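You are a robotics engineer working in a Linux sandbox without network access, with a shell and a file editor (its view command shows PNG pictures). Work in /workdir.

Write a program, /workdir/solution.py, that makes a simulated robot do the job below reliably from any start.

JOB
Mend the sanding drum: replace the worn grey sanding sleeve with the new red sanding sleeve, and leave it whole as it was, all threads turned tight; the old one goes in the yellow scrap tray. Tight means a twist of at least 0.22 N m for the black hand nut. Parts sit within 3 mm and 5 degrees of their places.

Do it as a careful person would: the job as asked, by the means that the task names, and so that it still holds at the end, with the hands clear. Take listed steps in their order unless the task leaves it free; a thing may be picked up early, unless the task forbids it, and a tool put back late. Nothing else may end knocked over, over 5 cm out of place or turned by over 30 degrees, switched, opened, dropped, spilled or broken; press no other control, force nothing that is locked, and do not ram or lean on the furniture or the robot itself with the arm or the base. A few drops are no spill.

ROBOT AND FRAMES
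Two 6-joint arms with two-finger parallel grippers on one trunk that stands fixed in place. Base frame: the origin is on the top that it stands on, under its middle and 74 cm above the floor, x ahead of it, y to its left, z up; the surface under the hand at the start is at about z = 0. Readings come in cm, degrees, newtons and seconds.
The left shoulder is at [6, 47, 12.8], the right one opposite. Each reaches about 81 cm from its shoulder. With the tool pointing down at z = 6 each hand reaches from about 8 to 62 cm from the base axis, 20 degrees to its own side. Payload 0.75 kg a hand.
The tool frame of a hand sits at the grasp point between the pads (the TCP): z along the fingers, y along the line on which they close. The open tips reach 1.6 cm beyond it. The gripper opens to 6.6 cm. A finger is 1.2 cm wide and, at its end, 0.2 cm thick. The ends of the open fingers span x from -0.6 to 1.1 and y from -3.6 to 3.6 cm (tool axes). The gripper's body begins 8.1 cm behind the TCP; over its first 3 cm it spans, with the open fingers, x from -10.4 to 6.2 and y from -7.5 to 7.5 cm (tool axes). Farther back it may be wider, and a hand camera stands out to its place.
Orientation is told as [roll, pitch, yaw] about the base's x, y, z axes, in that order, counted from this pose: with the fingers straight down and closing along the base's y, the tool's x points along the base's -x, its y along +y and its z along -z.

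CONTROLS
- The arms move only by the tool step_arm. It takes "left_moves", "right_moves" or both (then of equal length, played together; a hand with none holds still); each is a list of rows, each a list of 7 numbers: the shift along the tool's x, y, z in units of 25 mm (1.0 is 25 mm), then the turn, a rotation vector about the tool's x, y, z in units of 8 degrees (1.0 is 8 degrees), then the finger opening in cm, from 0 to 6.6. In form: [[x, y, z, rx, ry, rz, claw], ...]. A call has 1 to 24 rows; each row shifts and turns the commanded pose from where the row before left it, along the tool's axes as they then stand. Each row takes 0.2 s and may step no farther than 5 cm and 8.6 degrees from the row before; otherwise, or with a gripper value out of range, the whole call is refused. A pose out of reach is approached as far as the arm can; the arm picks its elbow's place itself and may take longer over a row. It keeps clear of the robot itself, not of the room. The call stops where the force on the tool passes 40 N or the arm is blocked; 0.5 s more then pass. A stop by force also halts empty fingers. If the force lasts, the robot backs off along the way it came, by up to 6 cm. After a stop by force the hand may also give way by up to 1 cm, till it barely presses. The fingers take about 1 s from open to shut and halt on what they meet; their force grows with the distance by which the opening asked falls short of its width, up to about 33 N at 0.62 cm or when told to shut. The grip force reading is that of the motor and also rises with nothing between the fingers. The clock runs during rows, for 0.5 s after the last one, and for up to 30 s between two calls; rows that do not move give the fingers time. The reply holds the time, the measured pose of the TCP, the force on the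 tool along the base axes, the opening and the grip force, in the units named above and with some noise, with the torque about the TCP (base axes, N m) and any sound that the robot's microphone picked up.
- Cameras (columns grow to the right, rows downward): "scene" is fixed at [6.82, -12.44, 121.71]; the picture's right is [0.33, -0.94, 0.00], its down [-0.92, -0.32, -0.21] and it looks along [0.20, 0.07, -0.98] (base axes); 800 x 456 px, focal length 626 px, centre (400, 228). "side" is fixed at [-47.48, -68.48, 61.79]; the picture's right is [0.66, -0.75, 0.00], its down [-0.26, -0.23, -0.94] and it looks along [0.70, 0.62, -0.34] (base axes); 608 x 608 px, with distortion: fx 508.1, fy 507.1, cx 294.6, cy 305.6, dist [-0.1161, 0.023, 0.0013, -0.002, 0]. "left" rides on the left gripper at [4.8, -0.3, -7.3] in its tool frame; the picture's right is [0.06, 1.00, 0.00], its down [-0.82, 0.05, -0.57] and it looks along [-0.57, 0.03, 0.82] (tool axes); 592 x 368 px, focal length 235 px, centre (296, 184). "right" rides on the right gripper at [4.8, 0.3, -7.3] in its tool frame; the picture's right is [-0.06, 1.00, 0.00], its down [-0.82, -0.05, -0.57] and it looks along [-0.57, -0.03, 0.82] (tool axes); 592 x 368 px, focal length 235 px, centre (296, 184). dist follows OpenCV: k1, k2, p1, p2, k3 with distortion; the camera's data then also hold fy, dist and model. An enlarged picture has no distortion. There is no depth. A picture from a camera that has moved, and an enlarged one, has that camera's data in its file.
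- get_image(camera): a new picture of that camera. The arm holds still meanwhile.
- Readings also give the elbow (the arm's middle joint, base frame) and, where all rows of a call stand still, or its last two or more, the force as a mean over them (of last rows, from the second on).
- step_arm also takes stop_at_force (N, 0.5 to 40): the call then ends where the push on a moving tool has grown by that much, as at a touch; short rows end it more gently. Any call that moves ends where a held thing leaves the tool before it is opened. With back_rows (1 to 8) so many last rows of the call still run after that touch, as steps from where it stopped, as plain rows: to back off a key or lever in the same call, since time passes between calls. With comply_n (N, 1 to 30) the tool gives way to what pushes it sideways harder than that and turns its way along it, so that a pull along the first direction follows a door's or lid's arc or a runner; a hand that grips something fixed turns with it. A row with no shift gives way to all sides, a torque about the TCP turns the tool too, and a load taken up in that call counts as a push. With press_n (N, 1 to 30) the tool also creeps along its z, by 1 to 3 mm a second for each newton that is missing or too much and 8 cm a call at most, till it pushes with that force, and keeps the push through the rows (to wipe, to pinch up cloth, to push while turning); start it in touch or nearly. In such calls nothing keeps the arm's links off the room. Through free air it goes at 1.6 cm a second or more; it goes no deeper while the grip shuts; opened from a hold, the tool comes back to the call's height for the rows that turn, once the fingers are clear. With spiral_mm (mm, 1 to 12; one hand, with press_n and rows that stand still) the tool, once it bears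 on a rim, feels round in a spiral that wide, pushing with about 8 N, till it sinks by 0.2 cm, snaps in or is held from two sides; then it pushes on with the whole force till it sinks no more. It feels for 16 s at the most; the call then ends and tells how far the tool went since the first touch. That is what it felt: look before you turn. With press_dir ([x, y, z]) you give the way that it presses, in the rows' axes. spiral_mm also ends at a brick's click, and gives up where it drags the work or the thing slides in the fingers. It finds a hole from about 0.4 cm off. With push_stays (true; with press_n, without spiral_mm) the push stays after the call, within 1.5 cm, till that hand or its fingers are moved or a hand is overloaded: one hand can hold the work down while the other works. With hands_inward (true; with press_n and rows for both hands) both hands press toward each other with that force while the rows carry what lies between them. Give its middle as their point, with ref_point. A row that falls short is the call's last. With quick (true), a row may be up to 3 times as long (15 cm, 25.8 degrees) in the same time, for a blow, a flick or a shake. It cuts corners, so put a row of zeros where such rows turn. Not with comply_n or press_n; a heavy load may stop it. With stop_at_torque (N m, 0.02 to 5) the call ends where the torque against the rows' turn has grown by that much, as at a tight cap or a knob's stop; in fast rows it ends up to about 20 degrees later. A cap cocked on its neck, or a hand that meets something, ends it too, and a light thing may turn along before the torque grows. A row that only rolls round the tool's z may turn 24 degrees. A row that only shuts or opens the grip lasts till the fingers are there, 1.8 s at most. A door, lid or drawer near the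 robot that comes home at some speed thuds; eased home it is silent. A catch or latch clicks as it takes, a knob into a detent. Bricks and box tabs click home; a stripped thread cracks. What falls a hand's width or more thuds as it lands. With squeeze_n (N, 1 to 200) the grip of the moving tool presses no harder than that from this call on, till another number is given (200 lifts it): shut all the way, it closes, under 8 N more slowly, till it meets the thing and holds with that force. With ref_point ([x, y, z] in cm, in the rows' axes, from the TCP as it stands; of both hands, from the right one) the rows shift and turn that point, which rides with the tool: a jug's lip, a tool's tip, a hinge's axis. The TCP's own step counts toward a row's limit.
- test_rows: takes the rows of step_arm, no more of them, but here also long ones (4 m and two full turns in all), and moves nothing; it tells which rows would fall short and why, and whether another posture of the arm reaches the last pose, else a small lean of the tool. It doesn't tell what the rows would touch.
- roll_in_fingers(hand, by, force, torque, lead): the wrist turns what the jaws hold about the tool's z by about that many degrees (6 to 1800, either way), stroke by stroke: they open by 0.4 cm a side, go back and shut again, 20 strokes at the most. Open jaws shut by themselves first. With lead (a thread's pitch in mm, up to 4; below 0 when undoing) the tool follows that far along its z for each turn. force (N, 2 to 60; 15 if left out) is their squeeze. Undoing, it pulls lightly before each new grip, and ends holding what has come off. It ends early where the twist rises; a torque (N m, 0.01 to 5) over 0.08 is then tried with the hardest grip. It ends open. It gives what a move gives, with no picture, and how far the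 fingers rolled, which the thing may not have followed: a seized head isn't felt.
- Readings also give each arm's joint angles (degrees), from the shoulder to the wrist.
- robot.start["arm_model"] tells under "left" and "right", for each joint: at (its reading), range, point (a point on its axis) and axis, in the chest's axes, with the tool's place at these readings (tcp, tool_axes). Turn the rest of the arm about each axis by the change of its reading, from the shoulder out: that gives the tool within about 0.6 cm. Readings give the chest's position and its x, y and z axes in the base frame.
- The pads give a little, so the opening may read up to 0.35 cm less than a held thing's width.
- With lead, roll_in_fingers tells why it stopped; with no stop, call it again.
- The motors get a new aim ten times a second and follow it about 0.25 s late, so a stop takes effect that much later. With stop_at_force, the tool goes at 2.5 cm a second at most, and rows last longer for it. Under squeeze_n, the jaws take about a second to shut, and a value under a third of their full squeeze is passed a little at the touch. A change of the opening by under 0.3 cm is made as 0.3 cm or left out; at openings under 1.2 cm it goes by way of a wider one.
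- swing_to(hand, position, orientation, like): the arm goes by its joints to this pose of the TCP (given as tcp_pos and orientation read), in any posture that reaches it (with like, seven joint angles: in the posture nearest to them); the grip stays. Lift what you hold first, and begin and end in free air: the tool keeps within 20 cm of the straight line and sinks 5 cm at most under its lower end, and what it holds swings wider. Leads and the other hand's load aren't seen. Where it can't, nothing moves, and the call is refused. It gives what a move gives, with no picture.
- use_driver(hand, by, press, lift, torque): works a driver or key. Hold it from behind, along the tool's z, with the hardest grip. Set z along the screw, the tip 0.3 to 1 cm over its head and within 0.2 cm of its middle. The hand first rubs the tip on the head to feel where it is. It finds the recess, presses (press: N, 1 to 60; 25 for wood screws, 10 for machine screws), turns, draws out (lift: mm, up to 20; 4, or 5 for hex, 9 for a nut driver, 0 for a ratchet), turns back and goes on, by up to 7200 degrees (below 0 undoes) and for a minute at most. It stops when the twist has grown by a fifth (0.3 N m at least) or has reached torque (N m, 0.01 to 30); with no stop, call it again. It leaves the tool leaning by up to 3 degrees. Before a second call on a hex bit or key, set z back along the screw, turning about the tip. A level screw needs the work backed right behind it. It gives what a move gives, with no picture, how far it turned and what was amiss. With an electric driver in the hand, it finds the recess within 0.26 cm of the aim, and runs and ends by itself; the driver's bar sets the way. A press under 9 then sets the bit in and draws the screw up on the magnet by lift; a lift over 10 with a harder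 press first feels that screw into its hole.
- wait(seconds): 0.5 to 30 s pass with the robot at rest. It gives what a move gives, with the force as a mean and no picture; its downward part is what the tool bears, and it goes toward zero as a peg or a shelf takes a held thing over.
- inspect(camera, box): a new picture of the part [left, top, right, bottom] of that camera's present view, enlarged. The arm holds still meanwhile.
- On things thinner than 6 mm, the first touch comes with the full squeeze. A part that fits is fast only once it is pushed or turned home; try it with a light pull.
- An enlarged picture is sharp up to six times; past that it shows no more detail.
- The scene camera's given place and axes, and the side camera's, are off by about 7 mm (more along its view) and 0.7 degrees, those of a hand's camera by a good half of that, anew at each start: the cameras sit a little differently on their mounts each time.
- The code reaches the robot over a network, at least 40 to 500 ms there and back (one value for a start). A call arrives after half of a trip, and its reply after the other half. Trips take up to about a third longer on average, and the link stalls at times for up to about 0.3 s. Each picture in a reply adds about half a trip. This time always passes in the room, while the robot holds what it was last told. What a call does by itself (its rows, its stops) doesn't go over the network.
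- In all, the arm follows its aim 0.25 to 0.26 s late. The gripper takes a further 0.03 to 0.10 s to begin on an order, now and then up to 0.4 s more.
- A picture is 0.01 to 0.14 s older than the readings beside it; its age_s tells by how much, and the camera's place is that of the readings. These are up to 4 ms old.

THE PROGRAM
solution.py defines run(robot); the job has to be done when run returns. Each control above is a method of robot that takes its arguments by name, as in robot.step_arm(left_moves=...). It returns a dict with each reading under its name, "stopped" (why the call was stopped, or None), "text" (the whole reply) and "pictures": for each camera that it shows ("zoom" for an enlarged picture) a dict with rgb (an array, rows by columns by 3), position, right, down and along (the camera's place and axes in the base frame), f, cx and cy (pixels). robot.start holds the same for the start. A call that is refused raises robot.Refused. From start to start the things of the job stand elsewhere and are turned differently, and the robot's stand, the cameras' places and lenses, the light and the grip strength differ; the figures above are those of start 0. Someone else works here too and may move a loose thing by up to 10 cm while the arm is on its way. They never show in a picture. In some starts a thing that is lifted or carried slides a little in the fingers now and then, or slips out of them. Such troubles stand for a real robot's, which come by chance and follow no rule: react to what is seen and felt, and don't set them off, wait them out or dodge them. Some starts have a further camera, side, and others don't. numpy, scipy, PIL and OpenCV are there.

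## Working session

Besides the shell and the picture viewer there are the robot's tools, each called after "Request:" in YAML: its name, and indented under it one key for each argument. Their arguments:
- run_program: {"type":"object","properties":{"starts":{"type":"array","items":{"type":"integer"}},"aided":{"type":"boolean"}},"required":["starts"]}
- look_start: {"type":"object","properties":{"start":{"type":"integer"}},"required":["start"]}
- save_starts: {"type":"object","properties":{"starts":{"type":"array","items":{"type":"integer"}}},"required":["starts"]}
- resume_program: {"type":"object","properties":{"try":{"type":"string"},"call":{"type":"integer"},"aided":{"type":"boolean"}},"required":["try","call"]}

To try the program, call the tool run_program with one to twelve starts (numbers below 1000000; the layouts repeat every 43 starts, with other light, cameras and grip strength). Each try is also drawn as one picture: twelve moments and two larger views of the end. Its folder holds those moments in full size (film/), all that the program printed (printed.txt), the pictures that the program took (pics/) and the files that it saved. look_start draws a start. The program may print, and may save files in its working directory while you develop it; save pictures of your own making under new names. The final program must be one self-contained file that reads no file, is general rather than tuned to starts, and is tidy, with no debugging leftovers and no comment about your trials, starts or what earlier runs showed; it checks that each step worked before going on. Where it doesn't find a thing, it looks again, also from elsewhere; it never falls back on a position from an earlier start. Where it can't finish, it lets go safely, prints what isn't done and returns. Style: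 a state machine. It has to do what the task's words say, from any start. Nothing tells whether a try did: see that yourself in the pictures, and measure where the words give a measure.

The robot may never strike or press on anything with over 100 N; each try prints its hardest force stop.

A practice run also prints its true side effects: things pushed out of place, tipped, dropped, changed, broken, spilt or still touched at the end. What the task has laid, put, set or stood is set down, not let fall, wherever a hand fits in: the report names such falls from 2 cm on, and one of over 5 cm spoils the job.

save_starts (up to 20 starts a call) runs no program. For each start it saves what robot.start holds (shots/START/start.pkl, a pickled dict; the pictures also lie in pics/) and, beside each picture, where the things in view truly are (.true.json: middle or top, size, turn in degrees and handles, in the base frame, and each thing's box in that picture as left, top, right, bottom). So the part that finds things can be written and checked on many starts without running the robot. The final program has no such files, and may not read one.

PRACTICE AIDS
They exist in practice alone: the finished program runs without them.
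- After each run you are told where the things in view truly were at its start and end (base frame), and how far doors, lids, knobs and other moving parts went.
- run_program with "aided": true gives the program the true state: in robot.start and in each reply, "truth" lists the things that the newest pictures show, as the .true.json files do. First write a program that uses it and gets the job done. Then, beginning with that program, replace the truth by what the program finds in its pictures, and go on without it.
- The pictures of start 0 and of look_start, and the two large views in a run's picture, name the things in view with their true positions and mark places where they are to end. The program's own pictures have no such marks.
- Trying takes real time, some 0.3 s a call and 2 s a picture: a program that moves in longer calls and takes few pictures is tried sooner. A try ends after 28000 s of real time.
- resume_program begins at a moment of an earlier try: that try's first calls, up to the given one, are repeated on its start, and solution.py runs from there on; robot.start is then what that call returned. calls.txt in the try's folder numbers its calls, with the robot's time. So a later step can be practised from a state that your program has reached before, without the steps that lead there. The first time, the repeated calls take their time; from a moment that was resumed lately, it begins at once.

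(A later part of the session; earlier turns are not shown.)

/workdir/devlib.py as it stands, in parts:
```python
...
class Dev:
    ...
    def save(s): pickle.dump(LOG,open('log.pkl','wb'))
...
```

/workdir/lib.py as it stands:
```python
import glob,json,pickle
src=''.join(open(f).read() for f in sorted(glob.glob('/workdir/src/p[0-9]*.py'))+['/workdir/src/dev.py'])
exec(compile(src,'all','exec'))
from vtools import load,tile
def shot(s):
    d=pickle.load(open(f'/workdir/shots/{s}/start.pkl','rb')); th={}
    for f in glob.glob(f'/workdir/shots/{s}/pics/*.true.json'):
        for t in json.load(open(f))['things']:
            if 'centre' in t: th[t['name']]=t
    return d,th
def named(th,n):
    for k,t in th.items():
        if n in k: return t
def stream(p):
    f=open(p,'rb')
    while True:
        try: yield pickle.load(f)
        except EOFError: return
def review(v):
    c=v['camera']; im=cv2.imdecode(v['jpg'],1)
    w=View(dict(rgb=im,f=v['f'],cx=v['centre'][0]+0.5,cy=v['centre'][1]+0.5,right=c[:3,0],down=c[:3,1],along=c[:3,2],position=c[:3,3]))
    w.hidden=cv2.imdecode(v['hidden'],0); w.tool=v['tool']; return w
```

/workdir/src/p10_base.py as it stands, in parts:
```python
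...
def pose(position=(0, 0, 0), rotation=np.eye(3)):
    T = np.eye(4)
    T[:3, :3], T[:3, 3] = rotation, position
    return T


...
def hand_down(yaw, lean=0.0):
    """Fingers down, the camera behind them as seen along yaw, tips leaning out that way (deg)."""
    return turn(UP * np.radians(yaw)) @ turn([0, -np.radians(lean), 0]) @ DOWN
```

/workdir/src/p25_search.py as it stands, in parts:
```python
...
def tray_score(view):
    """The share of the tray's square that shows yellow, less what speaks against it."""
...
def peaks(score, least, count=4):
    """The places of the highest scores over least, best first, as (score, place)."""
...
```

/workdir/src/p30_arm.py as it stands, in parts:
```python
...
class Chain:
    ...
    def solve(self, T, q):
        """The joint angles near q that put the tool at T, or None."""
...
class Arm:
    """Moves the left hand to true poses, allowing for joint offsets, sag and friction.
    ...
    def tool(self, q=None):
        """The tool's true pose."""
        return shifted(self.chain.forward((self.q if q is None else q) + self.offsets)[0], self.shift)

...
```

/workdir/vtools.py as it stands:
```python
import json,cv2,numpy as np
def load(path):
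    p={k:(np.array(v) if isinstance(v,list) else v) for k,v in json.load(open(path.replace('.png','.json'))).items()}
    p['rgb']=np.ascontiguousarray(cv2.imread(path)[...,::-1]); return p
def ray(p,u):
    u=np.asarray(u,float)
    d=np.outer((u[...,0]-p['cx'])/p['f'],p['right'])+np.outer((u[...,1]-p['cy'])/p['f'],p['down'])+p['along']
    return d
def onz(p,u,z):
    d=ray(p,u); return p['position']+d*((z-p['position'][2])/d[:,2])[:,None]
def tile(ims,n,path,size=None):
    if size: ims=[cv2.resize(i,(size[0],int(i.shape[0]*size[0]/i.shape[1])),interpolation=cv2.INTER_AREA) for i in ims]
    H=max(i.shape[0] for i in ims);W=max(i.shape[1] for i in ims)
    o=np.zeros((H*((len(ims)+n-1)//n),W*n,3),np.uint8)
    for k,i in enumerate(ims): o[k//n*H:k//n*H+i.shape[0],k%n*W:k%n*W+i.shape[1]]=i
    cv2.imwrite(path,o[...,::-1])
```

Request:
run_program:
  starts: [28,29,30,31,32,33,35,36,37,38,39]
  aided: true

```text
start 28: the program ran to its end; ended at 727 s after 427 calls; force stops 0; side effects: none; picture: runs/019_start28/film.png
truly, at the start (base frame, cm): new red sanding sleeve middle [13.3, 6.1, 3.8], turned -105.0 degrees; aluminium drum flange middle [30.8, 14.7, 12.7], turned -90.0 degrees; black hand nut middle [30.8, 14.7, 15.0], turned -90.0 degrees; worn grey sanding sleeve middle [30.8, 14.7, 8.4], turned -90.0 degrees; yellow scrap tray top [28.5, 34.4, 0.4], turned -105.0 degrees; leaflet middle [54.2, -44.8, 13.3], turned -90.0 degrees; yellow scrap tray middle [28.5, 34.4, 1.8], turned -105.0 degrees; leaflet middle [49.5, 23.6, 13.3], turned -90.0 degrees; cork backing block middle [21.8, -21.8, 1.5], turned -90.0 degrees; turned cherry bowl middle [34.8, -16.3, 2.8], turned -90.0 degrees
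truly, at the end (base frame, cm): new red sanding sleeve middle [30.9, 14.7, 8.4], turned -137.0 degrees; aluminium drum flange middle [30.9, 14.7, 12.7], turned -89.0 degrees; black hand nut middle [30.8, 14.7, 14.9], turned 153.0 degrees; worn grey sanding sleeve middle [29.0, 34.7, 4.2], turned -67.0 degrees; yellow scrap tray top [28.5, 34.4, 0.4], turned -105.0 degrees; yellow scrap tray middle [28.5, 34.4, 1.8], turned -105.0 degrees; leaflet middle [49.5, 23.6, 13.3], turned -90.0 degrees; leaflet middle [54.2, -44.8, 13.3], turned -90.0 degrees; cork backing block middle [21.8, -21.8, 1.5], turned -90.0 degrees; turned cherry bowl middle [34.8, -16.3, 2.8], turned -90.0 degrees
The drum has its new sleeve, the nut is tight and the old sleeve is in the tray.

start 29: the program ran to its end; ended at 863 s after 454 calls; force stops 0; side effects: none; picture: runs/019_start29/film.png
truly, at the start (base frame, cm): new red sanding sleeve middle [33.5, 1.0, 3.8], turned -7.0 degrees; aluminium drum flange middle [35.8, 14.7, 12.7], turned -90.0 degrees; black hand nut middle [35.8, 14.7, 15.0], turned -90.0 degrees; worn grey sanding sleeve middle [35.8, 14.7, 8.4], turned -90.0 degrees; yellow scrap tray top [19.7, 18.6, 0.4], turned -74.0 degrees; leaflet middle [53.6, 30.1, 13.3], turned -82.0 degrees; yellow scrap tray middle [19.7, 18.6, 1.8], turned -74.0 degrees; leaflet middle [59.2, -44.8, 13.3], turned -90.0 degrees; cork backing block middle [26.8, -21.8, 1.5], turned -90.0 degrees; turned cherry bowl middle [39.8, -16.3, 2.8], turned -90.0 degrees
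truly, at the end (base frame, cm): new red sanding sleeve middle [35.8, 14.6, 8.3], turned 3.0 degrees; aluminium drum flange middle [35.8, 14.6, 12.7], turned 114.0 degrees; black hand nut middle [35.8, 14.7, 14.9], turned 148.0 degrees; worn grey sanding sleeve middle [19.6, 18.5, 4.2], turned -108.0 degrees; yellow scrap tray middle [19.7, 18.6, 1.8], turned -74.0 degrees; leaflet middle [59.2, -44.8, 13.3], turned -90.0 degrees; cork backing block middle [26.8, -21.8, 1.5], turned -90.0 degrees; leaflet middle [53.6, 30.1, 13.3], turned -82.0 degrees; turned cherry bowl middle [39.8, -16.3, 2.8], turned -90.0 degrees
park_flange: the arm stopped: stopped in row 3 (left hand): the held thing left the tool; the commanded pose is now the measured one
The drum has its new sleeve, the nut is tight and the old sleeve is in the tray.

start 30: the program ran to its end; ended at 817 s after 424 calls; force stops 0; side effects: none; picture: runs/019_start30/film.png
truly, at the start (base frame, cm): new red sanding sleeve middle [33.6, -2.8, 3.8], turned 111.0 degrees; aluminium drum flange middle [35.8, 14.7, 12.7], turned -90.0 degrees; black hand nut middle [35.8, 14.7, 15.0], turned -90.0 degrees; worn grey sanding sleeve middle [35.8, 14.7, 8.4], turned -90.0 degrees; yellow scrap tray top [30.4, 31.4, 0.4], turned -110.0 degrees; yellow scrap tray middle [30.4, 31.4, 1.8], turned -110.0 degrees; leaflet middle [59.2, -44.8, 13.3], turned -90.0 degrees; leaflet middle [58.3, 26.1, 13.3], turned -91.0 degrees; cork backing block middle [26.8, -21.8, 1.5], turned -90.0 degrees; turned cherry bowl middle [39.8, -16.3, 2.8], turned -90.0 degrees
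truly, at the end (base frame, cm): new red sanding sleeve middle [35.8, 14.6, 8.3], turned -146.0 degrees; aluminium drum flange middle [35.8, 14.6, 12.7], turned -85.0 degrees; black hand nut middle [35.8, 14.7, 14.9], turned 152.0 degrees; worn grey sanding sleeve middle [30.4, 31.3, 4.2], turned -76.0 degrees; yellow scrap tray top [30.4, 31.4, 0.4], turned -110.0 degrees; yellow scrap tray middle [30.4, 31.4, 1.8], turned -110.0 degrees; leaflet middle [59.2, -44.8, 13.3], turned -90.0 degrees; leaflet middle [58.3, 26.1, 13.3], turned -91.0 degrees; cork backing block middle [26.8, -21.8, 1.5], turned -90.0 degrees; turned cherry bowl middle [39.8, -16.3, 2.8], turned -90.0 degrees
The drum has its new sleeve, the nut is tight and the old sleeve is in the tray.

start 31: the program ran to its end; ended at 814 s after 400 calls; force stops 0; side effects: none; picture: runs/019_start31/film.png
truly, at the start (base frame, cm): new red sanding sleeve middle [33.3, 5.6, 3.8], turned -58.0 degrees; aluminium drum flange middle [25.8, 19.7, 12.7], turned -90.0 degrees; black hand nut middle [25.8, 19.7, 15.0], turned -90.0 degrees; worn grey sanding sleeve middle [25.8, 19.7, 8.4], turned -90.0 degrees; yellow scrap tray top [24.5, 33.5, 0.4], turned -80.0 degrees; leaflet middle [49.2, -39.8, 13.3], turned -90.0 degrees; yellow scrap tray middle [24.5, 33.5, 1.8], turned -80.0 degrees; leaflet middle [49.1, 27.2, 13.3], turned -88.0 degrees
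truly, at the end (base frame, cm): new red sanding sleeve middle [25.9, 19.8, 8.4], turned -56.0 degrees; aluminium drum flange middle [25.8, 19.8, 12.7], turned -90.0 degrees; black hand nut middle [25.8, 19.7, 14.9], turned 155.0 degrees; worn grey sanding sleeve middle [24.6, 33.7, 4.2], turned -72.0 degrees; yellow scrap tray top [24.5, 33.5, 0.4], turned -80.0 degrees; yellow scrap tray middle [24.5, 33.5, 1.8], turned -80.0 degrees; leaflet middle [49.2, -39.8, 13.3], turned -90.0 degrees; leaflet middle [49.1, 27.2, 13.3], turned -88.0 degrees
The drum has its new sleeve, the nut is tight and the old sleeve is in the tray.

start 32: the program ran to its end; ended at 875 s after 498 calls; force stops 0; side effects: none; picture: runs/019_start32/film.png
truly, at the start (base frame, cm): new red sanding sleeve middle [24.4, 2.7, 3.8], turned 149.0 degrees; aluminium drum flange middle [30.8, 14.7, 12.7], turned -90.0 degrees; black hand nut middle [30.8, 14.7, 15.0], turned -90.0 degrees; worn grey sanding sleeve middle [30.8, 14.7, 8.4], turned -90.0 degrees; yellow scrap tray top [21.5, 32.6, 0.4], turned -100.0 degrees; leaflet middle [54.2, -44.8, 13.3], turned -90.0 degrees; leaflet middle [51.1, 24.9, 13.3], turned -97.0 degrees; yellow scrap tray middle [21.5, 32.6, 1.8], turned -100.0 degrees; cork backing block middle [21.8, -21.8, 1.5], turned -90.0 degrees; turned cherry bowl middle [34.8, -16.3, 2.8], turned -90.0 degrees
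truly, at the end (base frame, cm): new red sanding sleeve middle [30.9, 14.7, 8.4], turned 168.0 degrees; aluminium drum flange middle [30.8, 14.7, 12.7], turned -15.0 degrees; black hand nut middle [30.8, 14.7, 14.9], turned 159.0 degrees; worn grey sanding sleeve middle [21.8, 32.7, 4.2], turned -84.0 degrees; yellow scrap tray top [21.5, 32.6, 0.4], turned -100.0 degrees; yellow scrap tray middle [21.5, 32.6, 1.8], turned -100.0 degrees; leaflet middle [54.2, -44.8, 13.3], turned -90.0 degrees; leaflet middle [51.1, 24.9, 13.3], turned -97.0 degrees; cork backing block middle [21.8, -21.8, 1.5], turned -90.0 degrees; turned cherry bowl middle [34.8, -16.3, 2.8], turned -90.0 degrees
park_flange: the arm stopped: stopped in row 8 (left hand): the held thing left the tool; the commanded pose is now the measured one
park_flange: the arm stopped: stopped in row 6 (left hand): the held thing left the tool; the commanded pose is now the measured one
fit_flange: the arm stopped: stopped in row 5 (left hand): the held thing left the tool; the commanded pose is now the measured one
The drum has its new sleeve, the nut is tight and the old sleeve is in the tray.

start 33: the program ran to its end; ended at 787 s after 426 calls; force stops 0; side effects: none; picture: runs/019_start33/film.png
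truly, at the start (base frame, cm): new red sanding sleeve middle [46.0, 4.1, 3.8], turned 19.0 degrees; aluminium drum flange middle [40.8, 19.7, 12.7], turned -90.0 degrees; black hand nut middle [40.8, 19.7, 15.0], turned -90.0 degrees; worn grey sanding sleeve middle [40.8, 19.7, 8.4], turned -90.0 degrees; yellow scrap tray top [35.1, 36.3, 0.4], turned -119.0 degrees; yellow scrap tray middle [35.1, 36.3, 1.8], turned -119.0 degrees; leaflet middle [64.2, -39.8, 13.3], turned -90.0 degrees; cork backing block middle [31.8, -16.8, 1.5], turned -90.0 degrees
truly, at the end (base frame, cm): new red sanding sleeve middle [40.9, 19.7, 8.3], turned 29.0 degrees; aluminium drum flange middle [40.8, 19.7, 12.7], turned -90.0 degrees; black hand nut middle [40.8, 19.7, 14.9], turned 137.0 degrees; worn grey sanding sleeve middle [35.0, 36.6, 4.2], turned -71.0 degrees; yellow scrap tray middle [35.1, 36.3, 1.8], turned -119.0 degrees; leaflet middle [64.2, -39.8, 13.3], turned -90.0 degrees; cork backing block middle [31.8, -16.8, 1.5], turned -90.0 degrees
The drum has its new sleeve, the nut is tight and the old sleeve is in the tray.

start 35: the program ran to its end; ended at 719 s after 433 calls; force stops 0; side effects: none; picture: runs/019_start35/film.png
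truly, at the start (base frame, cm): new red sanding sleeve middle [32.8, 0.8, 3.8], turned 137.0 degrees; aluminium drum flange middle [30.8, 14.7, 12.7], turned -90.0 degrees; black hand nut middle [30.8, 14.7, 15.0], turned -90.0 degrees; worn grey sanding sleeve middle [30.8, 14.7, 8.4], turned -90.0 degrees; yellow scrap tray top [28.6, 35.6, 0.4], turned -112.0 degrees; yellow scrap tray middle [28.6, 35.6, 1.8], turned -112.0 degrees; leaflet middle [51.6, 19.7, 13.3], turned -87.0 degrees; leaflet middle [54.2, -44.8, 13.3], turned -90.0 degrees; cork backing block middle [21.8, -21.8, 1.5], turned -90.0 degrees; turned cherry bowl middle [34.8, -16.3, 2.8], turned -90.0 degrees
truly, at the end (base frame, cm): new red sanding sleeve middle [30.8, 14.7, 8.3], turned 144.0 degrees; aluminium drum flange middle [30.8, 14.6, 12.7], turned -88.0 degrees; black hand nut middle [30.8, 14.7, 14.9], turned 153.0 degrees; worn grey sanding sleeve middle [28.6, 35.5, 4.2], turned -72.0 degrees; yellow scrap tray top [28.6, 35.6, 0.4], turned -112.0 degrees; yellow scrap tray middle [28.6, 35.6, 1.8], turned -112.0 degrees; leaflet middle [54.2, -44.8, 13.3], turned -90.0 degrees; leaflet middle [51.6, 19.7, 13.3], turned -87.0 degrees; cork backing block middle [21.8, -21.8, 1.5], turned -90.0 degrees; turned cherry bowl middle [34.8, -16.3, 2.8], turned -90.0 degrees
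park_flange: the arm stopped: stopped in row 4 (left hand): the held thing left the tool; the commanded pose is now the measured one
The drum has its new sleeve, the nut is tight and the old sleeve is in the tray.

start 36: the program ran to its end; ended at 720 s after 456 calls; force stops 0; side effects: none; picture: runs/019_start36/film.png
truly, at the start (base frame, cm): new red sanding sleeve middle [14.4, 0.6, 3.8], turned 111.0 degrees; aluminium drum flange middle [30.8, 14.7, 12.7], turned -90.0 degrees; black hand nut middle [30.8, 14.7, 15.0], turned -90.0 degrees; worn grey sanding sleeve middle [30.8, 14.7, 8.4], turned -90.0 degrees; yellow scrap tray top [34.3, 34.6, 0.4], turned -74.0 degrees; yellow scrap tray middle [34.3, 34.6, 1.8], turned -74.0 degrees; leaflet middle [54.2, -44.8, 13.3], turned -90.0 degrees; cork backing block middle [21.8, -21.8, 1.5], turned -90.0 degrees; leaflet middle [55.0, 18.0, 13.3], turned -91.0 degrees; turned cherry bowl middle [34.8, -16.3, 2.8], turned -90.0 degrees
truly, at the end (base frame, cm): new red sanding sleeve middle [30.8, 14.8, 8.4], turned -161.0 degrees; aluminium drum flange middle [30.8, 14.6, 12.7], turned 33.0 degrees; black hand nut middle [30.8, 14.7, 14.9], turned 156.0 degrees; worn grey sanding sleeve middle [34.4, 34.5, 4.2], turned -62.0 degrees; yellow scrap tray top [34.3, 34.6, 0.4], turned -74.0 degrees; yellow scrap tray middle [34.3, 34.6, 1.8], turned -74.0 degrees; leaflet middle [54.2, -44.8, 13.3], turned -90.0 degrees; leaflet middle [55.0, 18.0, 13.3], turned -91.0 degrees; cork backing block middle [21.8, -21.8, 1.5], turned -90.0 degrees; turned cherry bowl middle [34.8, -16.3, 2.8], turned -90.0 degrees
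park_flange: the arm stopped: stopped in row 3 (left hand): the held thing left the tool; the commanded pose is now the measured one
The drum has its new sleeve, the nut is tight and the old sleeve is in the tray.

start 37: the program ran to its end; ended at 389 s after 201 calls; force stops 0; side effects: none; picture: runs/019_start37/film.png
truly, at the start (base frame, cm): new red sanding sleeve middle [32.1, 2.9, 3.8], turned -28.0 degrees; aluminium drum flange middle [30.8, 14.7, 12.7], turned -90.0 degrees; black hand nut middle [30.8, 14.7, 15.0], turned -90.0 degrees; worn grey sanding sleeve middle [30.8, 14.7, 8.4], turned -90.0 degrees; yellow scrap tray top [14.3, 28.0, 0.4], turned -83.0 degrees; leaflet middle [54.2, -44.8, 13.3], turned -90.0 degrees; leaflet middle [50.5, 32.7, 13.3], turned -80.0 degrees; cork backing block middle [21.8, -21.8, 1.5], turned -90.0 degrees; turned cherry bowl middle [34.8, -16.3, 2.8], turned -90.0 degrees; yellow scrap tray middle [14.3, 28.0, 1.8], turned -83.0 degrees
truly, at the end (base frame, cm): rubber drum core middle [30.8, 14.7, 8.4], turned -90.0 degrees; new red sanding sleeve middle [32.1, 2.9, 3.8], turned -28.0 degrees; aluminium drum flange middle [32.2, 29.9, 0.6], turned -70.0 degrees; black hand nut middle [16.7, 11.0, 1.7], turned 171.0 degrees; worn grey sanding sleeve middle [13.8, 1.0, 3.8], turned 1.0 degrees; yellow scrap tray top [14.3, 28.0, 0.4], turned -83.0 degrees; cork backing block middle [21.8, -21.8, 1.5], turned -90.0 degrees; turned cherry bowl middle [34.8, -16.3, 2.8], turned -90.0 degrees; yellow scrap tray middle [14.3, 28.0, 1.8], turned -83.0 degrees; leaflet middle [54.2, -44.8, 13.3], turned -90.0 degrees
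scrap_old_sleeve: the arm can't reach far enough for the worn sleeve
scrap_old_sleeve: the arm can't reach far enough for the worn sleeve
scrap_old_sleeve: the arm can't reach far enough for the worn sleeve
scrap_old_sleeve: the arm can't reach far enough for the worn sleeve
scrap_old_sleeve: the arm can't reach far enough for the worn sleeve
scrap_old_sleeve: the arm can't reach far enough for the worn sleeve
Not done: scrap old sleeve, fit new sleeve, fit flange, fit nut, screw nut down, tighten nut, inspect work

start 38: the program ran to its end; ended at 687 s after 431 calls; force stops 0; side effects: none; picture: runs/019_start38/film.png
truly, at the start (base frame, cm): new red sanding sleeve middle [35.0, 2.0, 3.8], turned -152.0 degrees; aluminium drum flange middle [30.8, 14.7, 12.7], turned -90.0 degrees; black hand nut middle [30.8, 14.7, 15.0], turned -90.0 degrees; worn grey sanding sleeve middle [30.8, 14.7, 8.4], turned -90.0 degrees; yellow scrap tray top [21.6, 30.5, 0.4], turned -69.0 degrees; leaflet middle [54.2, -44.8, 13.3], turned -90.0 degrees; yellow scrap tray middle [21.6, 30.5, 1.8], turned -69.0 degrees; leaflet middle [53.0, 22.1, 13.3], turned -92.0 degrees; cork backing block middle [21.8, -21.8, 1.5], turned -90.0 degrees; turned cherry bowl middle [34.8, -16.3, 2.8], turned -90.0 degrees
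truly, at the end (base frame, cm): new red sanding sleeve middle [30.8, 14.6, 8.3], turned -148.0 degrees; aluminium drum flange middle [30.8, 14.6, 12.7], turned -58.0 degrees; black hand nut middle [30.8, 14.7, 14.9], turned 151.0 degrees; worn grey sanding sleeve middle [21.6, 30.3, 4.2], turned -85.0 degrees; yellow scrap tray top [21.7, 30.5, 0.4], turned -69.0 degrees; yellow scrap tray middle [21.7, 30.5, 1.8], turned -69.0 degrees; leaflet middle [54.2, -44.8, 13.3], turned -90.0 degrees; leaflet middle [53.0, 22.1, 13.3], turned -92.0 degrees; cork backing block middle [21.8, -21.8, 1.5], turned -90.0 degrees; turned cherry bowl middle [34.8, -16.3, 2.8], turned -90.0 degrees
The drum has its new sleeve, the nut is tight and the old sleeve is in the tray.

start 39: the program ran to its end; ended at 743 s after 431 calls; force stops 0; side effects: none; picture: runs/019_start39/film.png
truly, at the start (base frame, cm): new red sanding sleeve middle [33.6, 6.6, 3.8], turned 46.0 degrees; aluminium drum flange middle [40.8, 19.7, 12.7], turned -90.0 degrees; black hand nut middle [40.8, 19.7, 15.0], turned -90.0 degrees; worn grey sanding sleeve middle [40.8, 19.7, 8.4], turned -90.0 degrees; yellow scrap tray top [26.8, 35.8, 0.4], turned -126.0 degrees; yellow scrap tray middle [26.8, 35.8, 1.8], turned -126.0 degrees; leaflet middle [59.8, 29.1, 13.3], turned -82.0 degrees; leaflet middle [64.2, -39.8, 13.3], turned -90.0 degrees; cork backing block middle [31.8, -16.8, 1.5], turned -90.0 degrees
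truly, at the end (base frame, cm): new red sanding sleeve middle [40.8, 19.6, 8.4], turned 66.0 degrees; aluminium drum flange middle [40.8, 19.6, 12.7], turned -84.0 degrees; black hand nut middle [40.8, 19.7, 14.9], turned 159.0 degrees; worn grey sanding sleeve middle [26.9, 35.7, 4.2], turned -71.0 degrees; yellow scrap tray top [26.8, 35.8, 0.4], turned -126.0 degrees; yellow scrap tray middle [26.8, 35.8, 1.8], turned -126.0 degrees; leaflet middle [59.8, 29.1, 13.3], turned -82.0 degrees; leaflet middle [64.2, -39.8, 13.3], turned -90.0 degrees; cork backing block middle [31.8, -16.8, 1.5], turned -90.0 degrees
The drum has its new sleeve, the nut is tight and the old sleeve is in the tray.
```

```bash
cd /workdir && python3 stats.py 019 | cut -c1-330; for s in 29 35 36; do echo == $s; n=$(grep -n "TROUBLE park_flange" runs/019_start$s/trace.txt | head -1 | cut -d: -f1); sed -n "$((n-14)),$((n+9))p" runs/019_start$s/trace.txt | cut -c1-150; done
```

```text
28 
29 !122 'stopped in row 3 (left hand): the held thing left the tool; the commanded pose is now the measured one']; TROUBLE park_flange the arm stopped: stopped in row 3 (left hand): the held thing left the tool; the commanded; LOST flange [35.35 13.44 15.63]
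30 
31 
32 !122 'heard: thud', 'stopped in row 8 (left hand): the held thing left the tool; the commanded pose is now the measured one']; TROUBLE park_flange the arm stopped: stopped in row 8 (left hand): the held thing left the tool; the commanded; LOST flange [14.14  4.25  8.3 ]; !147 'stopped in row 6 (left hand): the held thing left
33 
35 slide nut -0.55 0deg; !122 'stopped in row 4 (left hand): the held thing left the tool; the commanded pose is now the measured one']; TROUBLE park_flange the arm stopped: stopped in row 4 (left hand): the held thing left the tool; the commanded; LOST flange [30.83 14.27 20.71]
36 !125 'stopped in row 3 (left hand): the held thing left the tool; the commanded pose is now the measured one']; TROUBLE park_flange the arm stopped: stopped in row 3 (left hand): the held thing left the tool; the commanded; LOST flange [30.14 14.97 15.58]
37 TROUBLE scrap_old_sleeve the arm can't reach far enough for the worn sleeve; TROUBLE scrap_old_sleeve the arm can't reach far enough for the worn sleeve; TROUBLE scrap_old_sleeve the arm can't reach far enough for the worn sleeve; TROUBLE scrap_old_sleeve the arm can't reach far enough for the worn sleeve; TROUBLE scrap_old_s
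38 slide nut -0.26 0deg
39 slide nut -1.0 -0deg
('held', 'flange') 66 q low [(0.66, '31'), (0.73, '29'), (0.75, '38'), (0.76, '29'), (0.76, '35')] med 0.85 maxerr [1.8  1.41 0.26] 39 tilt 3.0
('held', 'new sleeve') 40 q low [(0.79, '36'), (0.8, '33'), (0.8, '38'), (0.81, '29'), (0.81, '29')] med 0.88 maxerr [1.82 1.41 0.17] 39 tilt 1.0
('held', 'nut') 62 q low [(0.83, '39'), (0.89, '35'), (0.89, '35'), (0.89, '38'), (0.9, '32')] med 0.99 maxerr [1.57 1.38 0.14] 39 tilt 1.0
('held', 'worn sleeve') 21 q low [(0.81, '39'), (0.86, '29'), (0.86, '35'), (0.86, '38'), (0.87, '30')] med 0.89 maxerr [1.57 1.34 0.14] 39 tilt 1.0
('on', 'flange') 24 q low [(0.69, '29'), (0.69, '29'), (0.7, '29'), (0.73, '31'), (0.75, '28')] med 0.8 maxerr [1.59 1.43 0.18] 39 tilt 0.0
('on', 'new sleeve') 10 q low [(0.81, '29'), (0.81, '38'), (0.85, '33'), (0.86, '32'), (0.87, '39')] med 0.88 maxerr [1.56 1.39 0.16] 39 tilt 0.0
('on', 'nut') 41 q low [(0.83, '38'), (0.88, '31'), (0.93, '35'), (0.94, '30'), (0.95, '28')] med 1.0 maxerr [1.6  1.36 0.12] 39 tilt 0.0
('on', 'worn sleeve') 11 q low [(0.84, '28'), (0.84, '36'), (0.84, '37'), (0.85, '33'), (0.85, '35')] med 0.86 maxerr [1.58 1.31 0.13] 39 tilt 0.0
('sight', 'flange') 19 q low [(0.58, '38'), (0.62, '28'), (0.78, '33'), (0.8, '39'), (0.81, '32')] med 0.86 maxerr [1.82 0.77 0.16] 39 tilt 0.0
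('sight', 'new sleeve') 30 q low [(0.73, '29'), (0.76, '38'), (0.77, '29'), (0.78, '32'), (0.81, '33')] med 0.92 maxerr [2.01 1.18 0.16] 39 tilt 0.0
('sight', 'nut') 10 q low [(0.81, '33'), (0.82, '29'), (0.84, '30'), (0.84, '39'), (0.87, '38')] med 0.88 maxerr [1.57 1.02 0.09] 39 tilt 0.0
== 29
# creep 13.99/-2/0.6
116 step_arm n3  t252.2 [36.35, 14.41, 14.1] [4.1, 1.3, -51.4] F[-4.8, 6.8, -4.6] Mz-0.01 w4.79 g18.1 
# creep 14.33/-4/1.6
117 step_arm n3  t253.7 [36.36, 14.39, 14.21] [4.3, 1.3, -51.5] F[-2.2, 2.5, -4.1] Mz-0.05 w4.79 g17.9 
# creep 14.43/-4/1.4
118 step_arm n3  t255.2 [36.38, 14.34, 14.57] [4.3, 1.3, -51.5] F[2.2, -2.3, -1.8] Mz-0.01 w4.79 g18.4 
# creep 14.80/-4/1.2
119 step_arm n3  t256.8 [36.4, 14.32, 14.72] [4.3, 1.2, -51.2] F[1.7, 0.2, -4.3] Mz-0.05 w4.79 g18.1 
# creep 14.95/-5/0.7
120 step_arm n3  t258.3 [36.4, 14.3, 15.17] [4.2, 1.3, -51.1] F[-0.1, 1.6, -6.3] Mz-0.03 w4.79 g18.1 
# creep 15.40/-6/0.4
121 step_arm n3  t259.8 [36.4, 14.32, 15.77] [4.3, 0.8, -51.1] F[0.1, 1.0, -6.4] Mz-0.03 w4.79 g18.3 
# creep 16.00/-6/0.3
122 step_arm n3  t262.0 [36.43, 14.18, 16.47] [4.1, 0.4, -51.1] F[-2.1, 2.1, -2.5] Mz0.0 w2.09 g0.0 ['stopped in row 3 (left hand): the held thing lef
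# TROUBLE park_flange the arm stopped: stopped in row 3 (left hand): the held thing left the tool; the commanded pose is now the measured one
123 step_arm n5  t263.9 [36.42, 14.2, 16.49] [4.1, 0.5, -51.1] F[-3.3, 3.4, -1.7] Mz0.03 w0.0 g18.2 
# LOST flange [35.35 13.44 15.63]
124 step_arm n3 {'squeeze_n': 200} t266.2 [36.43, 14.19, 16.5] [4.2, 0.4, -51.1] F[-2.2, 2.2, -1.2] Mz-0.01 w6.55 g0.1 
125 step_arm n6  t268.3 [36.36, 14.18, 19.68] [4.3, 1.1, -50.4] F[-2.3, 2.4, -3.9] Mz-0.06 w6.55 g0.0 
# state park_flange
126 step_arm n7  t270.6 [33.67, 17.29, 20.94] [4.3, 1.3, -50.8] F[8.1, -10.9, 3.9] Mz0.03 w6.55 g0.1 
127 inspect {'camera': 'left', 'box': [163, 78, 437, 248]}
# on drum 0.69 flange [35.3  13.58 12.78] 0.0 | true [35.8, 14.7, 12.7] 0 
# plan flange 0.2 8.9 [ 49.  19.  82.  -4.  79. -32.]
== 35
116 step_arm n3  t223.8 [31.18, 14.64, 14.94] [0.9, 0.9, -53.2] F[2.7, -2.6, -5.0] Mz0.03 w4.7 g18.9 
# creep 15.05/-5/0.2
117 step_arm n3  t225.0 [31.16, 14.67, 15.49] [0.9, 0.9, -53.1] F[0.5, -1.2, -6.0] Mz0.03 w4.7 g19.3 
# creep 15.61/-6/0.3
118 step_arm n3  t226.3 [31.17, 14.68, 16.12] [1.0, 0.2, -53.2] F[1.1, -1.0, -5.3] Mz0.01 w4.7 g18.7 
# creep 16.24/-6/0.5
119 step_arm n3  t227.5 [31.2, 14.6, 16.76] [1.0, 0.2, -53.1] F[1.2, 0.0, -5.9] Mz0.0 w4.7 g18.7 
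# creep 16.88/-6/0.6
120 step_arm n3  t228.7 [31.2, 14.6, 17.05] [0.9, -0.2, -53.1] F[2.6, -3.6, -3.1] Mz0.0 w4.7 g18.8 
# creep 17.17/-4/0.3
121 inspect {'camera': 'left', 'box': [111, 38, 471, 262]}
# held 0.81 [-0.05  0.02 -0.02] [-0.02  1.13] flange [30.83 14.52 16.23] 1.0 | true [30.9, 14.7, 16.1] 0 
# plan flange 0.0 3.8 [73. 29. 90. -1. 60. -0.]
122 step_arm n5  t231.0 [31.13, 14.38, 21.61] [0.7, -0.5, -53.0] F[-0.5, -1.1, 0.8] Mz0.0 w0.81 g0.1 ['stopped in row 4 (left hand): the held thing le
# TROUBLE park_flange the arm stopped: stopped in row 4 (left hand): the held thing left the tool; the commanded pose is now the measured one
123 step_arm n5  t232.7 [31.15, 14.36, 21.56] [0.8, -0.7, -53.0] F[3.0, -4.2, 3.1] Mz0.03 w0.0 g0.0 
# LOST flange [30.83 14.27 20.71]
124 step_arm n3 {'squeeze_n': 200} t235.1 [31.16, 14.36, 21.54] [0.8, -0.7, -53.0] F[1.7, -2.1, 2.0] Mz-0.01 w6.59 g0.0 
125 step_arm n3  t236.4 [31.12, 14.56, 21.66] [1.0, -0.2, -53.0] F[-2.2, 4.1, -2.9] Mz0.0 w6.59 g0.1 
# state park_flange
126 step_arm n7  t238.4 [28.64, 17.91, 21.27] [1.0, 1.3, -53.0] F[5.1, -9.5, 3.7] Mz-0.01 w6.59 g0.0 
127 inspect {'camera': 'left', 'box': [155, 70, 424, 237]}
# on drum 0.87 flange [30.78 14.55 12.8 ] 0.0 | true [30.7, 14.7, 12.7] 0 
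# plan flange 0.0 9.4 [53. 12. 92. -1. 76. -0.]
== 36
118 step_arm n3 {'squeeze_n': 20} t217.6 [30.62, 13.69, 14.03] [-1.0, -2.6, -57.6] F[-0.7, 0.9, 3.9] Mz0.0 w4.67 g18.2 
119 step_arm n3  t218.8 [30.58, 13.78, 14.08] [-1.0, -2.4, -57.6] F[-1.0, 2.1, -4.8] Mz0.05 w4.67 g18.7 
# creep 14.00/-4/0.7
120 step_arm n3  t220.0 [30.64, 13.81, 14.54] [-1.0, -2.1, -57.8] F[-1.3, 2.5, -5.4] Mz0.05 w4.67 g18.3 
# creep 14.47/-5/0.5
121 step_arm n3  t221.2 [30.65, 13.79, 14.62] [-1.0, -2.1, -57.8] F[0.7, -0.6, -5.6] Mz-0.02 w4.67 g18.4 
# creep 14.55/-5/0.6
122 step_arm n3  t222.4 [30.65, 13.79, 14.93] [-1.0, -1.9, -57.8] F[2.8, -3.4, -7.0] Mz0.0 w4.67 g17.9 
# creep 14.86/-7/0.4
123 step_arm n3  t223.6 [30.66, 13.8, 15.29] [-1.0, -1.8, -57.8] F[3.5, -2.5, -7.3] Mz0.0 w4.67 g18.5 
# creep 15.22/-7/0.4
124 step_arm n3  t224.8 [30.65, 13.8, 15.8] [-0.9, -2.1, -57.8] F[3.5, -2.5, -6.7] Mz0.01 w4.67 g18.0 
# creep 15.73/-7/0.6
125 step_arm n3  t226.8 [30.51, 13.83, 16.77] [-1.0, -2.9, -57.8] F[-0.7, -0.2, -0.6] Mz0.0 w1.77 g0.1 ['stopped in row 3 (left hand): the held thing 
# TROUBLE park_flange the arm stopped: stopped in row 3 (left hand): the held thing left the tool; the commanded pose is now the measured one
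126 step_arm n5  t228.4 [30.51, 13.83, 16.77] [-1.0, -2.9, -57.8] F[-0.8, 0.8, -1.1] Mz0.03 w0.0 g21.9 
# LOST flange [30.14 14.97 15.58]
127 step_arm n3 {'squeeze_n': 200} t230.4 [30.51, 13.82, 16.78] [-1.0, -2.9, -57.8] F[-1.3, 0.4, -0.5] Mz0.03 w6.6 g0.1 
128 step_arm n6  t232.2 [30.53, 13.8, 19.97] [-1.1, -2.1, -57.9] F[-1.5, 1.5, -4.3] Mz0.03 w6.6 g0.0 
# state park_flange
129 step_arm n6  t234.0 [28.1, 16.9, 21.48] [-1.1, -2.4, -57.9] F[6.6, -6.8, 1.6] Mz-0.01 w6.6 g0.1 
130 inspect {'camera': 'left', 'box': [159, 71, 428, 238]}
# on drum 0.86 flange [30.27 14.87 12.84] 0.0 | true [30.8, 14.7, 12.7] 0 
# plan flange 0.2 8.9 [ 53.  10.  93.   1.  74. -35.]
```

```bash
cd /workdir && grep -n -B5 -A1 "^# TROUBLE" runs/019_start32/trace.txt | cut -c1-170; grep -E "^# (held|sight|on drum).*flange" runs/019_start32/trace.txt | cut -c1-140; for r in 008 009 010 011 012 013 014 015; do ls -d runs/${r}_start* >/dev/null 2>&1 && python3 stats.py $r 2>/dev/null | grep -E "^[0-9]+ .*(slide|left the tool)" | sed "s/^/$r: /" | cut -c1-170; done; grep -n -i "flange" src_v1/*.py | grep -i -E "pinch|squeeze|Part" | cut -c1-200
```

```text
173-# plan flange 0.4 2.2 [79. 24. 98. -1. 57. 59.]
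174-119 step_arm n5  t238.6 [31.22, 14.5, 21.84] [0.0, -0.1, -53.3] F[-0.9, 0.6, -7.4] Mz0.0 w4.68 g18.9 
175-120 step_arm n19  t243.1 [14.43, 4.67, 23.33] [-1.8, -1.3, -20.5] F[-2.2, 13.3, -7.5] Mz0.0 w4.68 g19.5 
176-121 step_arm n2  t244.3 [14.36, 4.34, 22.13] [-0.4, -0.3, -20.4] F[-2.9, 12.9, -6.8] Mz-0.01 w4.68 g19.1 
177-122 step_arm n10  t247.1 [14.44, 4.17, 9.61] [-0.8, -1.2, -20.0] F[-0.3, 3.4, -1.0] Mz0.01 w1.1 g0.0 ['heard: thud', 'stopped in row 8 (left hand): the held thing lef
178:# TROUBLE park_flange the arm stopped: stopped in row 8 (left hand): the held thing left the tool; the commanded pose is now the measured one
179-123 step_arm n5  t248.8 [14.43, 4.18, 9.63] [-0.7, -1.2, -20.0] F[-0.5, 4.5, -2.7] Mz0.02 w0.0 g7.9 
--
212-145 step_arm n7  t285.0 [15.28, 3.57, 3.7] [-0.2, 2.6, -78.4] F[0.5, 1.2, -6.9] Mz0.05 w4.91 g18.8 
213-146 inspect {'camera': 'left', 'box': [116, 45, 498, 282]}
214-# held 0.94 [ 0.01 -0.02  0.07] [ 0.  -0.2] flange [15.32  3.97  2.58] 3.0 | true [15.3, 4.0, 2.4] 2 
215-# plan flange 0.4 2.3 [79. 25. 97.  1. 58. 58.]
216-147 step_arm n10  t287.9 [15.46, 3.0, 14.45] [-0.3, 2.3, -78.3] F[-1.0, 2.4, -1.4] Mz0.01 w1.33 g0.1 ['stopped in row 6 (left hand): the held thing left the tool; the
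217:# TROUBLE park_flange the arm stopped: stopped in row 6 (left hand): the held thing left the tool; the commanded pose is now the measured one
218-148 step_arm n5  t289.6 [15.46, 3.0, 14.46] [-0.3, 2.3, -78.3] F[-0.6, 3.8, -2.1] Mz0.02 w0.0 g26.0 
--
508-329 step_arm n3 {'squeeze_n': 20} t569.3 [14.33, 4.14, 1.89] [-0.6, 0.0, -20.1] F[-0.4, 0.7, 4.3] Mz0.0 w4.82 g17.6 
509-330 step_arm n7  t571.4 [14.28, 4.86, 3.78] [2.1, 1.7, -20.0] F[-0.4, 1.5, -7.3] Mz0.04 w4.82 g18.2 
510-331 inspect {'camera': 'left', 'box': [115, 44, 499, 283]}
511-# held 0.81 [-0.02 -0.01  0.  ] [0.05 0.44] flange [13.99  5.03  2.67] 3.0 | true [14.0, 5.1, 2.5] 3 
512-332 step_arm n10  t574.2 [14.42, 4.45, 12.66] [1.8, 1.5, -20.0] F[-1.1, 5.6, -2.3] Mz0.02 w0.79 g0.0 ['stopped in row 5 (left hand): the held thing left the tool; the
513:# TROUBLE fit_flange the arm stopped: stopped in row 5 (left hand): the held thing left the tool; the commanded pose is now the measured one
514-333 step_arm n5  t575.9 [14.42, 4.44, 12.68] [1.8, 1.5, -20.0] F[-1.6, 5.4, -2.6] Mz0.01 w0.0 g0.0 
# on drum 0.79 flange [30.89 14.73 12.81] 0.0 | true [30.8, 14.7, 12.7] 0 
# held 0.87 [-0.05 -0.02 -0.05] [0.08 0.82] flange [31.02 14.88 16.12] 1.0 | true [30.9, 14.8, 16.1] 0 
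# sight 0.92 flange [15.54  3.16  0.6 ] 0.0 | true [15.4, 3.3, 0.6] 0 
# sight 0.95 flange [15.51  3.21  0.57] 0.0 | true [15.4, 3.3, 0.6] 0 
# sight 0.84 flange [15.34  3.19  0.69] 0.0 | true [15.4, 3.3, 0.6] 0 
# held 0.94 [ 0.01 -0.02  0.07] [ 0.  -0.2] flange [15.32  3.97  2.58] 3.0 | true [15.3, 4.0, 2.4] 2 
# sight 0.94 flange [15.6   3.66  0.59] 0.0 | true [15.4, 3.7, 0.6] 0 
# sight 0.93 flange [15.61  3.63  0.6 ] 0.0 | true [15.4, 3.7, 0.6] 0 
# sight 0.81 flange [15.41  3.61  0.68] 0.0 | true [15.4, 3.7, 0.6] 0 
# held 0.96 [-0.01 -0.02  0.07] [ 0.01 -0.12] flange [15.28  4.36  2.75] 3.0 | true [15.3, 4.4, 2.6] 2 
# held 0.81 [-0.   -0.   -0.01] [-0.04  0.14] flange [14.04  4.    7.65] 2.0 | true [14.1, 4.1, 7.5] 2 
# sight 0.82 flange [14.05  4.28  0.75] 0.0 | true [14.1, 4.4, 0.6] 0 
# held 0.81 [-0.02 -0.01  0.  ] [0.05 0.44] flange [13.99  5.03  2.67] 3.0 | true [14.0, 5.1, 2.5] 3 
# sight 0.92 flange [14.26  5.24  0.59] 0.0 | true [14.1, 5.3, 0.6] 0 
# sight 0.98 flange [14.23  5.26  0.58] 0.0 | true [14.1, 5.3, 0.6] 0 
# sight 0.86 flange [14.03  5.21  0.72] 0.0 | true [14.1, 5.3, 0.6] 0 
# held 0.90 [-0.02 -0.02  0.03] [0.   0.53] flange [14.01  5.82  2.84] 3.0 | true [14.0, 5.9, 2.7] 2 
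# held 0.88 [-0.02 -0.01  0.04] [-0.05  0.58] flange [30.97 14.76 18.35] 1.0 | true [30.9, 14.7, 18.2] 0 
# held 0.87 [-0.    0.    0.01] [0.03 0.05] flange [30.85 14.75 16.56] 0.0 | true [30.8, 14.7, 16.5] 1 
# held 0.84 [-0.01  0.   -0.  ] [-0.05  1.06] flange [30.9  14.72 12.76] 1.0 | true [30.8, 14.7, 12.7] 0 
# on drum 0.86 flange [30.95 14.75 12.77] 0.0 | true [30.8, 14.7, 12.7] 0 
013: 0 slide flange -0.45 -1deg; TROUBLE scrap_old_sleeve the tray isn't in sight; TROUBLE scrap_old_sleeve the tray isn't in sight; TROUBLE scrap_old_sleeve the tray isn
013: 1 TROUBLE scrap_old_sleeve the tray isn't in sight; slide worn sleeve -0.36 -0deg
013: 3 slide flange -0.28 -2deg
013: 5 slide flange -0.57 -1deg
013: 7 slide flange -0.26 -2deg; slide flange -0.37 -1deg
013: 8 slide new sleeve -0.64 0deg
013: 12 slide flange -0.22 -4deg; TROUBLE scrap_old_sleeve the tray isn't in sight; TROUBLE scrap_old_sleeve the tray isn't in sight
013: 34 slide flange -0.78 4deg
014: 0 slide nut -0.7 0deg; TROUBLE scrap_old_sleeve the worn sleeve isn't in sight; TROUBLE scrap_old_sleeve the worn sleeve isn't in sight; TROUBLE scrap_old_sleeve the
014: 2 slide flange -0.3 -3deg; TROUBLE scrap_old_sleeve the worn sleeve isn't in sight; TROUBLE scrap_old_sleeve the worn sleeve isn't in sight; TROUBLE scrap_old_sleeve
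014: 11 slide nut -0.29 0deg; slide flange -0.45 -1deg; TROUBLE scrap_old_sleeve the worn sleeve isn't in sight; TROUBLE scrap_old_sleeve the worn sleeve isn't in sight; 
014: 14 slide worn sleeve -0.53 0deg; TROUBLE scrap_old_sleeve the worn sleeve isn't in sight; TROUBLE scrap_old_sleeve the worn sleeve isn't in sight; TROUBLE scrap_old_
015: 23 !111 'stopped in row 3 (left hand): the held thing left the tool; the commanded pose is now the measured one']; TROUBLE park_flange the arm stopped: stopped in ro
src_v1/p28_parts.py:59:            Part("flange", FLANGE_R, FLANGE_H, FLANGE_SEAT, (0.25,), 20, flange_score,
src_v1/p28_parts.py:60:                 ["bench", "grey"], loose_flange_outline),
src_v1/p40_job.py:24:        self.parts = self.nut, self.flange, self.old, self.new = make_parts()
src_v1/p40_job.py:75:        for part in self.nut, self.flange, self.old:
src_v1/p40_job.py:355:            entry = FLANGE_SEAT if part.seat < 5 else SPINDLE_TOP
```

```bash
cd /workdir && python3 - <<'E'
from lib import *
class R: pass
d,th=shot(37); r=R(); r.start=d; arm=Arm(r)
rs=[]
for s in range(40):
    try: dd,t=shot(s)
    except Exception as e: continue
    c=named(t,'tray')['centre']; n=named(t,'red')['centre']
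    rs.append((round(np.hypot(c[0]-6,c[1]-47),1),s,c[:2],round(np.hypot(n[0]-6,n[1]-47),1)))
print(sorted(rs)[:6]); print(sorted(a[3] for a in rs)[:4],sorted(a[3] for a in rs)[-4:])
for far in (14,16,18,20,22,24,26):
    out=[]
    for z in (2,6,11.5,20,26):
        T=pose(np.array([6,47,z])+far*np.array([.4,-.9165,0]),hand_down(-66.4))
        q=arm.chain.solve(T,np.radians([66,15,70,0,95,0]))
        out.append(None if q is None else np.degrees(q[[1,2,4]]).round().astype(int).tolist())
    print(far,out)
E
grep -E "^# (tray|plan|TROUBLE)" runs/019_start37/trace.txt | cut -c1-120 | head; grep -h "^# cal" runs/019_start37/trace.txt | tail -1
```

```text
[(np.float64(19.6), 34, [18.2, 31.6], np.float64(48.4)), (np.float64(20.3), 5, [21.2, 33.6], np.float64(53.8)), (np.float64(20.4), 25, [17.2, 30.0], np.float64(49.9)), (np.float64(20.6), 6, [18.7, 30.8], np.float64(58.3)), (np.float64(20.6), 17, [22.7, 34.9], np.float64(37.4)), (np.float64(20.7), 37, [14.3, 28.0], np.float64(51.2))]
[np.float64(32.9), np.float64(37.4), np.float64(39.6), np.float64(40.2)] [np.float64(56.9), np.float64(57.9), np.float64(58.3), np.float64(58.7)]
14 [[-26, 159, 47], [-34, 154, 60], [-40, 146, 74], [-43, 131, 92], [-41, 118, 103]]
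16 [[-22, 156, 46], [-29, 151, 58], [-35, 143, 72], [-38, 128, 90], [-37, 116, 101]]
18 [[-17, 152, 45], [-24, 148, 56], [-31, 141, 70], [-34, 126, 88], [-33, 114, 99]]
20 [[-13, 149, 45], [-20, 145, 55], [-26, 138, 69], [-30, 124, 87], [-30, 112, 98]]
22 [[-9, 145, 45], [-16, 141, 55], [-22, 134, 68], [-26, 121, 85], [-26, 109, 97]]
24 [[-6, 141, 45], [-12, 137, 55], [-18, 131, 67], [-22, 118, 85], [-22, 106, 96]]
26 [[-2, 137, 45], [-8, 134, 55], [-14, 127, 67], [-18, 114, 84], [-18, 103, 95]]
# plan nut 0.0 3.0 [ 75.  15. 110.  -3.  55.   4.]
# plan flange 0.0 9.3 [54. 12. 92. -3. 76.  4.]
# plan flange 0.0 1.9 [ 34.   6. 126.  -3.  46.   4.]
# plan worn sleeve 0.0 7.3 [54. 14. 96. -3. 70.  4.]
# tray 0.15496774 [14.2 27.6  0. ] [14.3, 28.0, 1.8]
# TROUBLE scrap_old_sleeve the arm can't reach far enough for the worn sleeve
# tray 0.18681686 [14.2 27.6  0. ] [14.3, 28.0, 1.8]
# TROUBLE scrap_old_sleeve the arm can't reach far enough for the worn sleeve
# tray 0.1621379 [14.2 27.6  0. ] [14.3, 28.0, 1.8]
# TROUBLE scrap_old_sleeve the arm can't reach far enough for the worn sleeve
# cal 0.83 0.51 [-0.11  0.1  -0.32  2.71  0.33 -3.8 ] [30.32 14.12  0.  ]
```

```bash
cd /workdir && python3 - <<'E'
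from lib import *
vs=[v for v in stream('runs/019_start37/views.pkl') if v['tag']=='wide'][:4]
ims=[]
for v in vs:
    w=review(v); print(v['n'],w.tool[:3,3],peaks(tray_score(w),0.05,1)); ims.append(w.rgb)
from PIL import Image
Image.fromarray(np.vstack([np.hstack(ims[:2]),np.hstack(ims[2:])])).save('viz/a.png')
E
grep -h -E "^# (tray|below)" runs/019_start*/trace.txt | grep -o -E "^# (tray [0-9.]{4}|below \[\(np.float[0-9]+\([0-9.]{4})" | tr '\n' ' ' | sed 's/np.float..(//g; s/# //g; s/\[(//g'
```

```text
162 [26.26 32.33 29.83] [(np.float32(0.15496774), array([14.2, 27.6,  0. ]))]
166 [26.33 33.08 29.39] [(np.float32(0.18681686), array([14.2, 27.6,  0. ]))]
170 [26.48 32.98 29.22] [(np.float32(0.1621379), array([14.2, 27.6,  0. ]))]
174 [26.51 32.91 28.84] [(np.float32(0.18778373), array([14.2, 27.6,  0. ]))]
tray 0.80 below 0.44 tray 0.49 tray 0.45 tray 0.41 below 0.38 tray 0.30 tray 0.34 tray 0.88 below 0.37 tray 0.59 tray 0.59 tray 0.54 below 0.41 tray 0.31 tray 0.31 tray 0.40 below 0.43 tray 0.28 tray 0.29 tray 0.84 below 0.42 tray 0.57 tray 0.57 tray 0.75 below 0.39 tray 0.49 tray 0.46 tray 0.86 below 0.40 tray 0.53 tray 0.55 tray 0.15 tray 0.18 tray 0.16 tray 0.18 tray 0.17 tray 0.18 tray 0.18 below 0.38 tray 0.31 tray 0.35 tray 0.68 below 0.39 tray 0.30 tray 0.30 
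```

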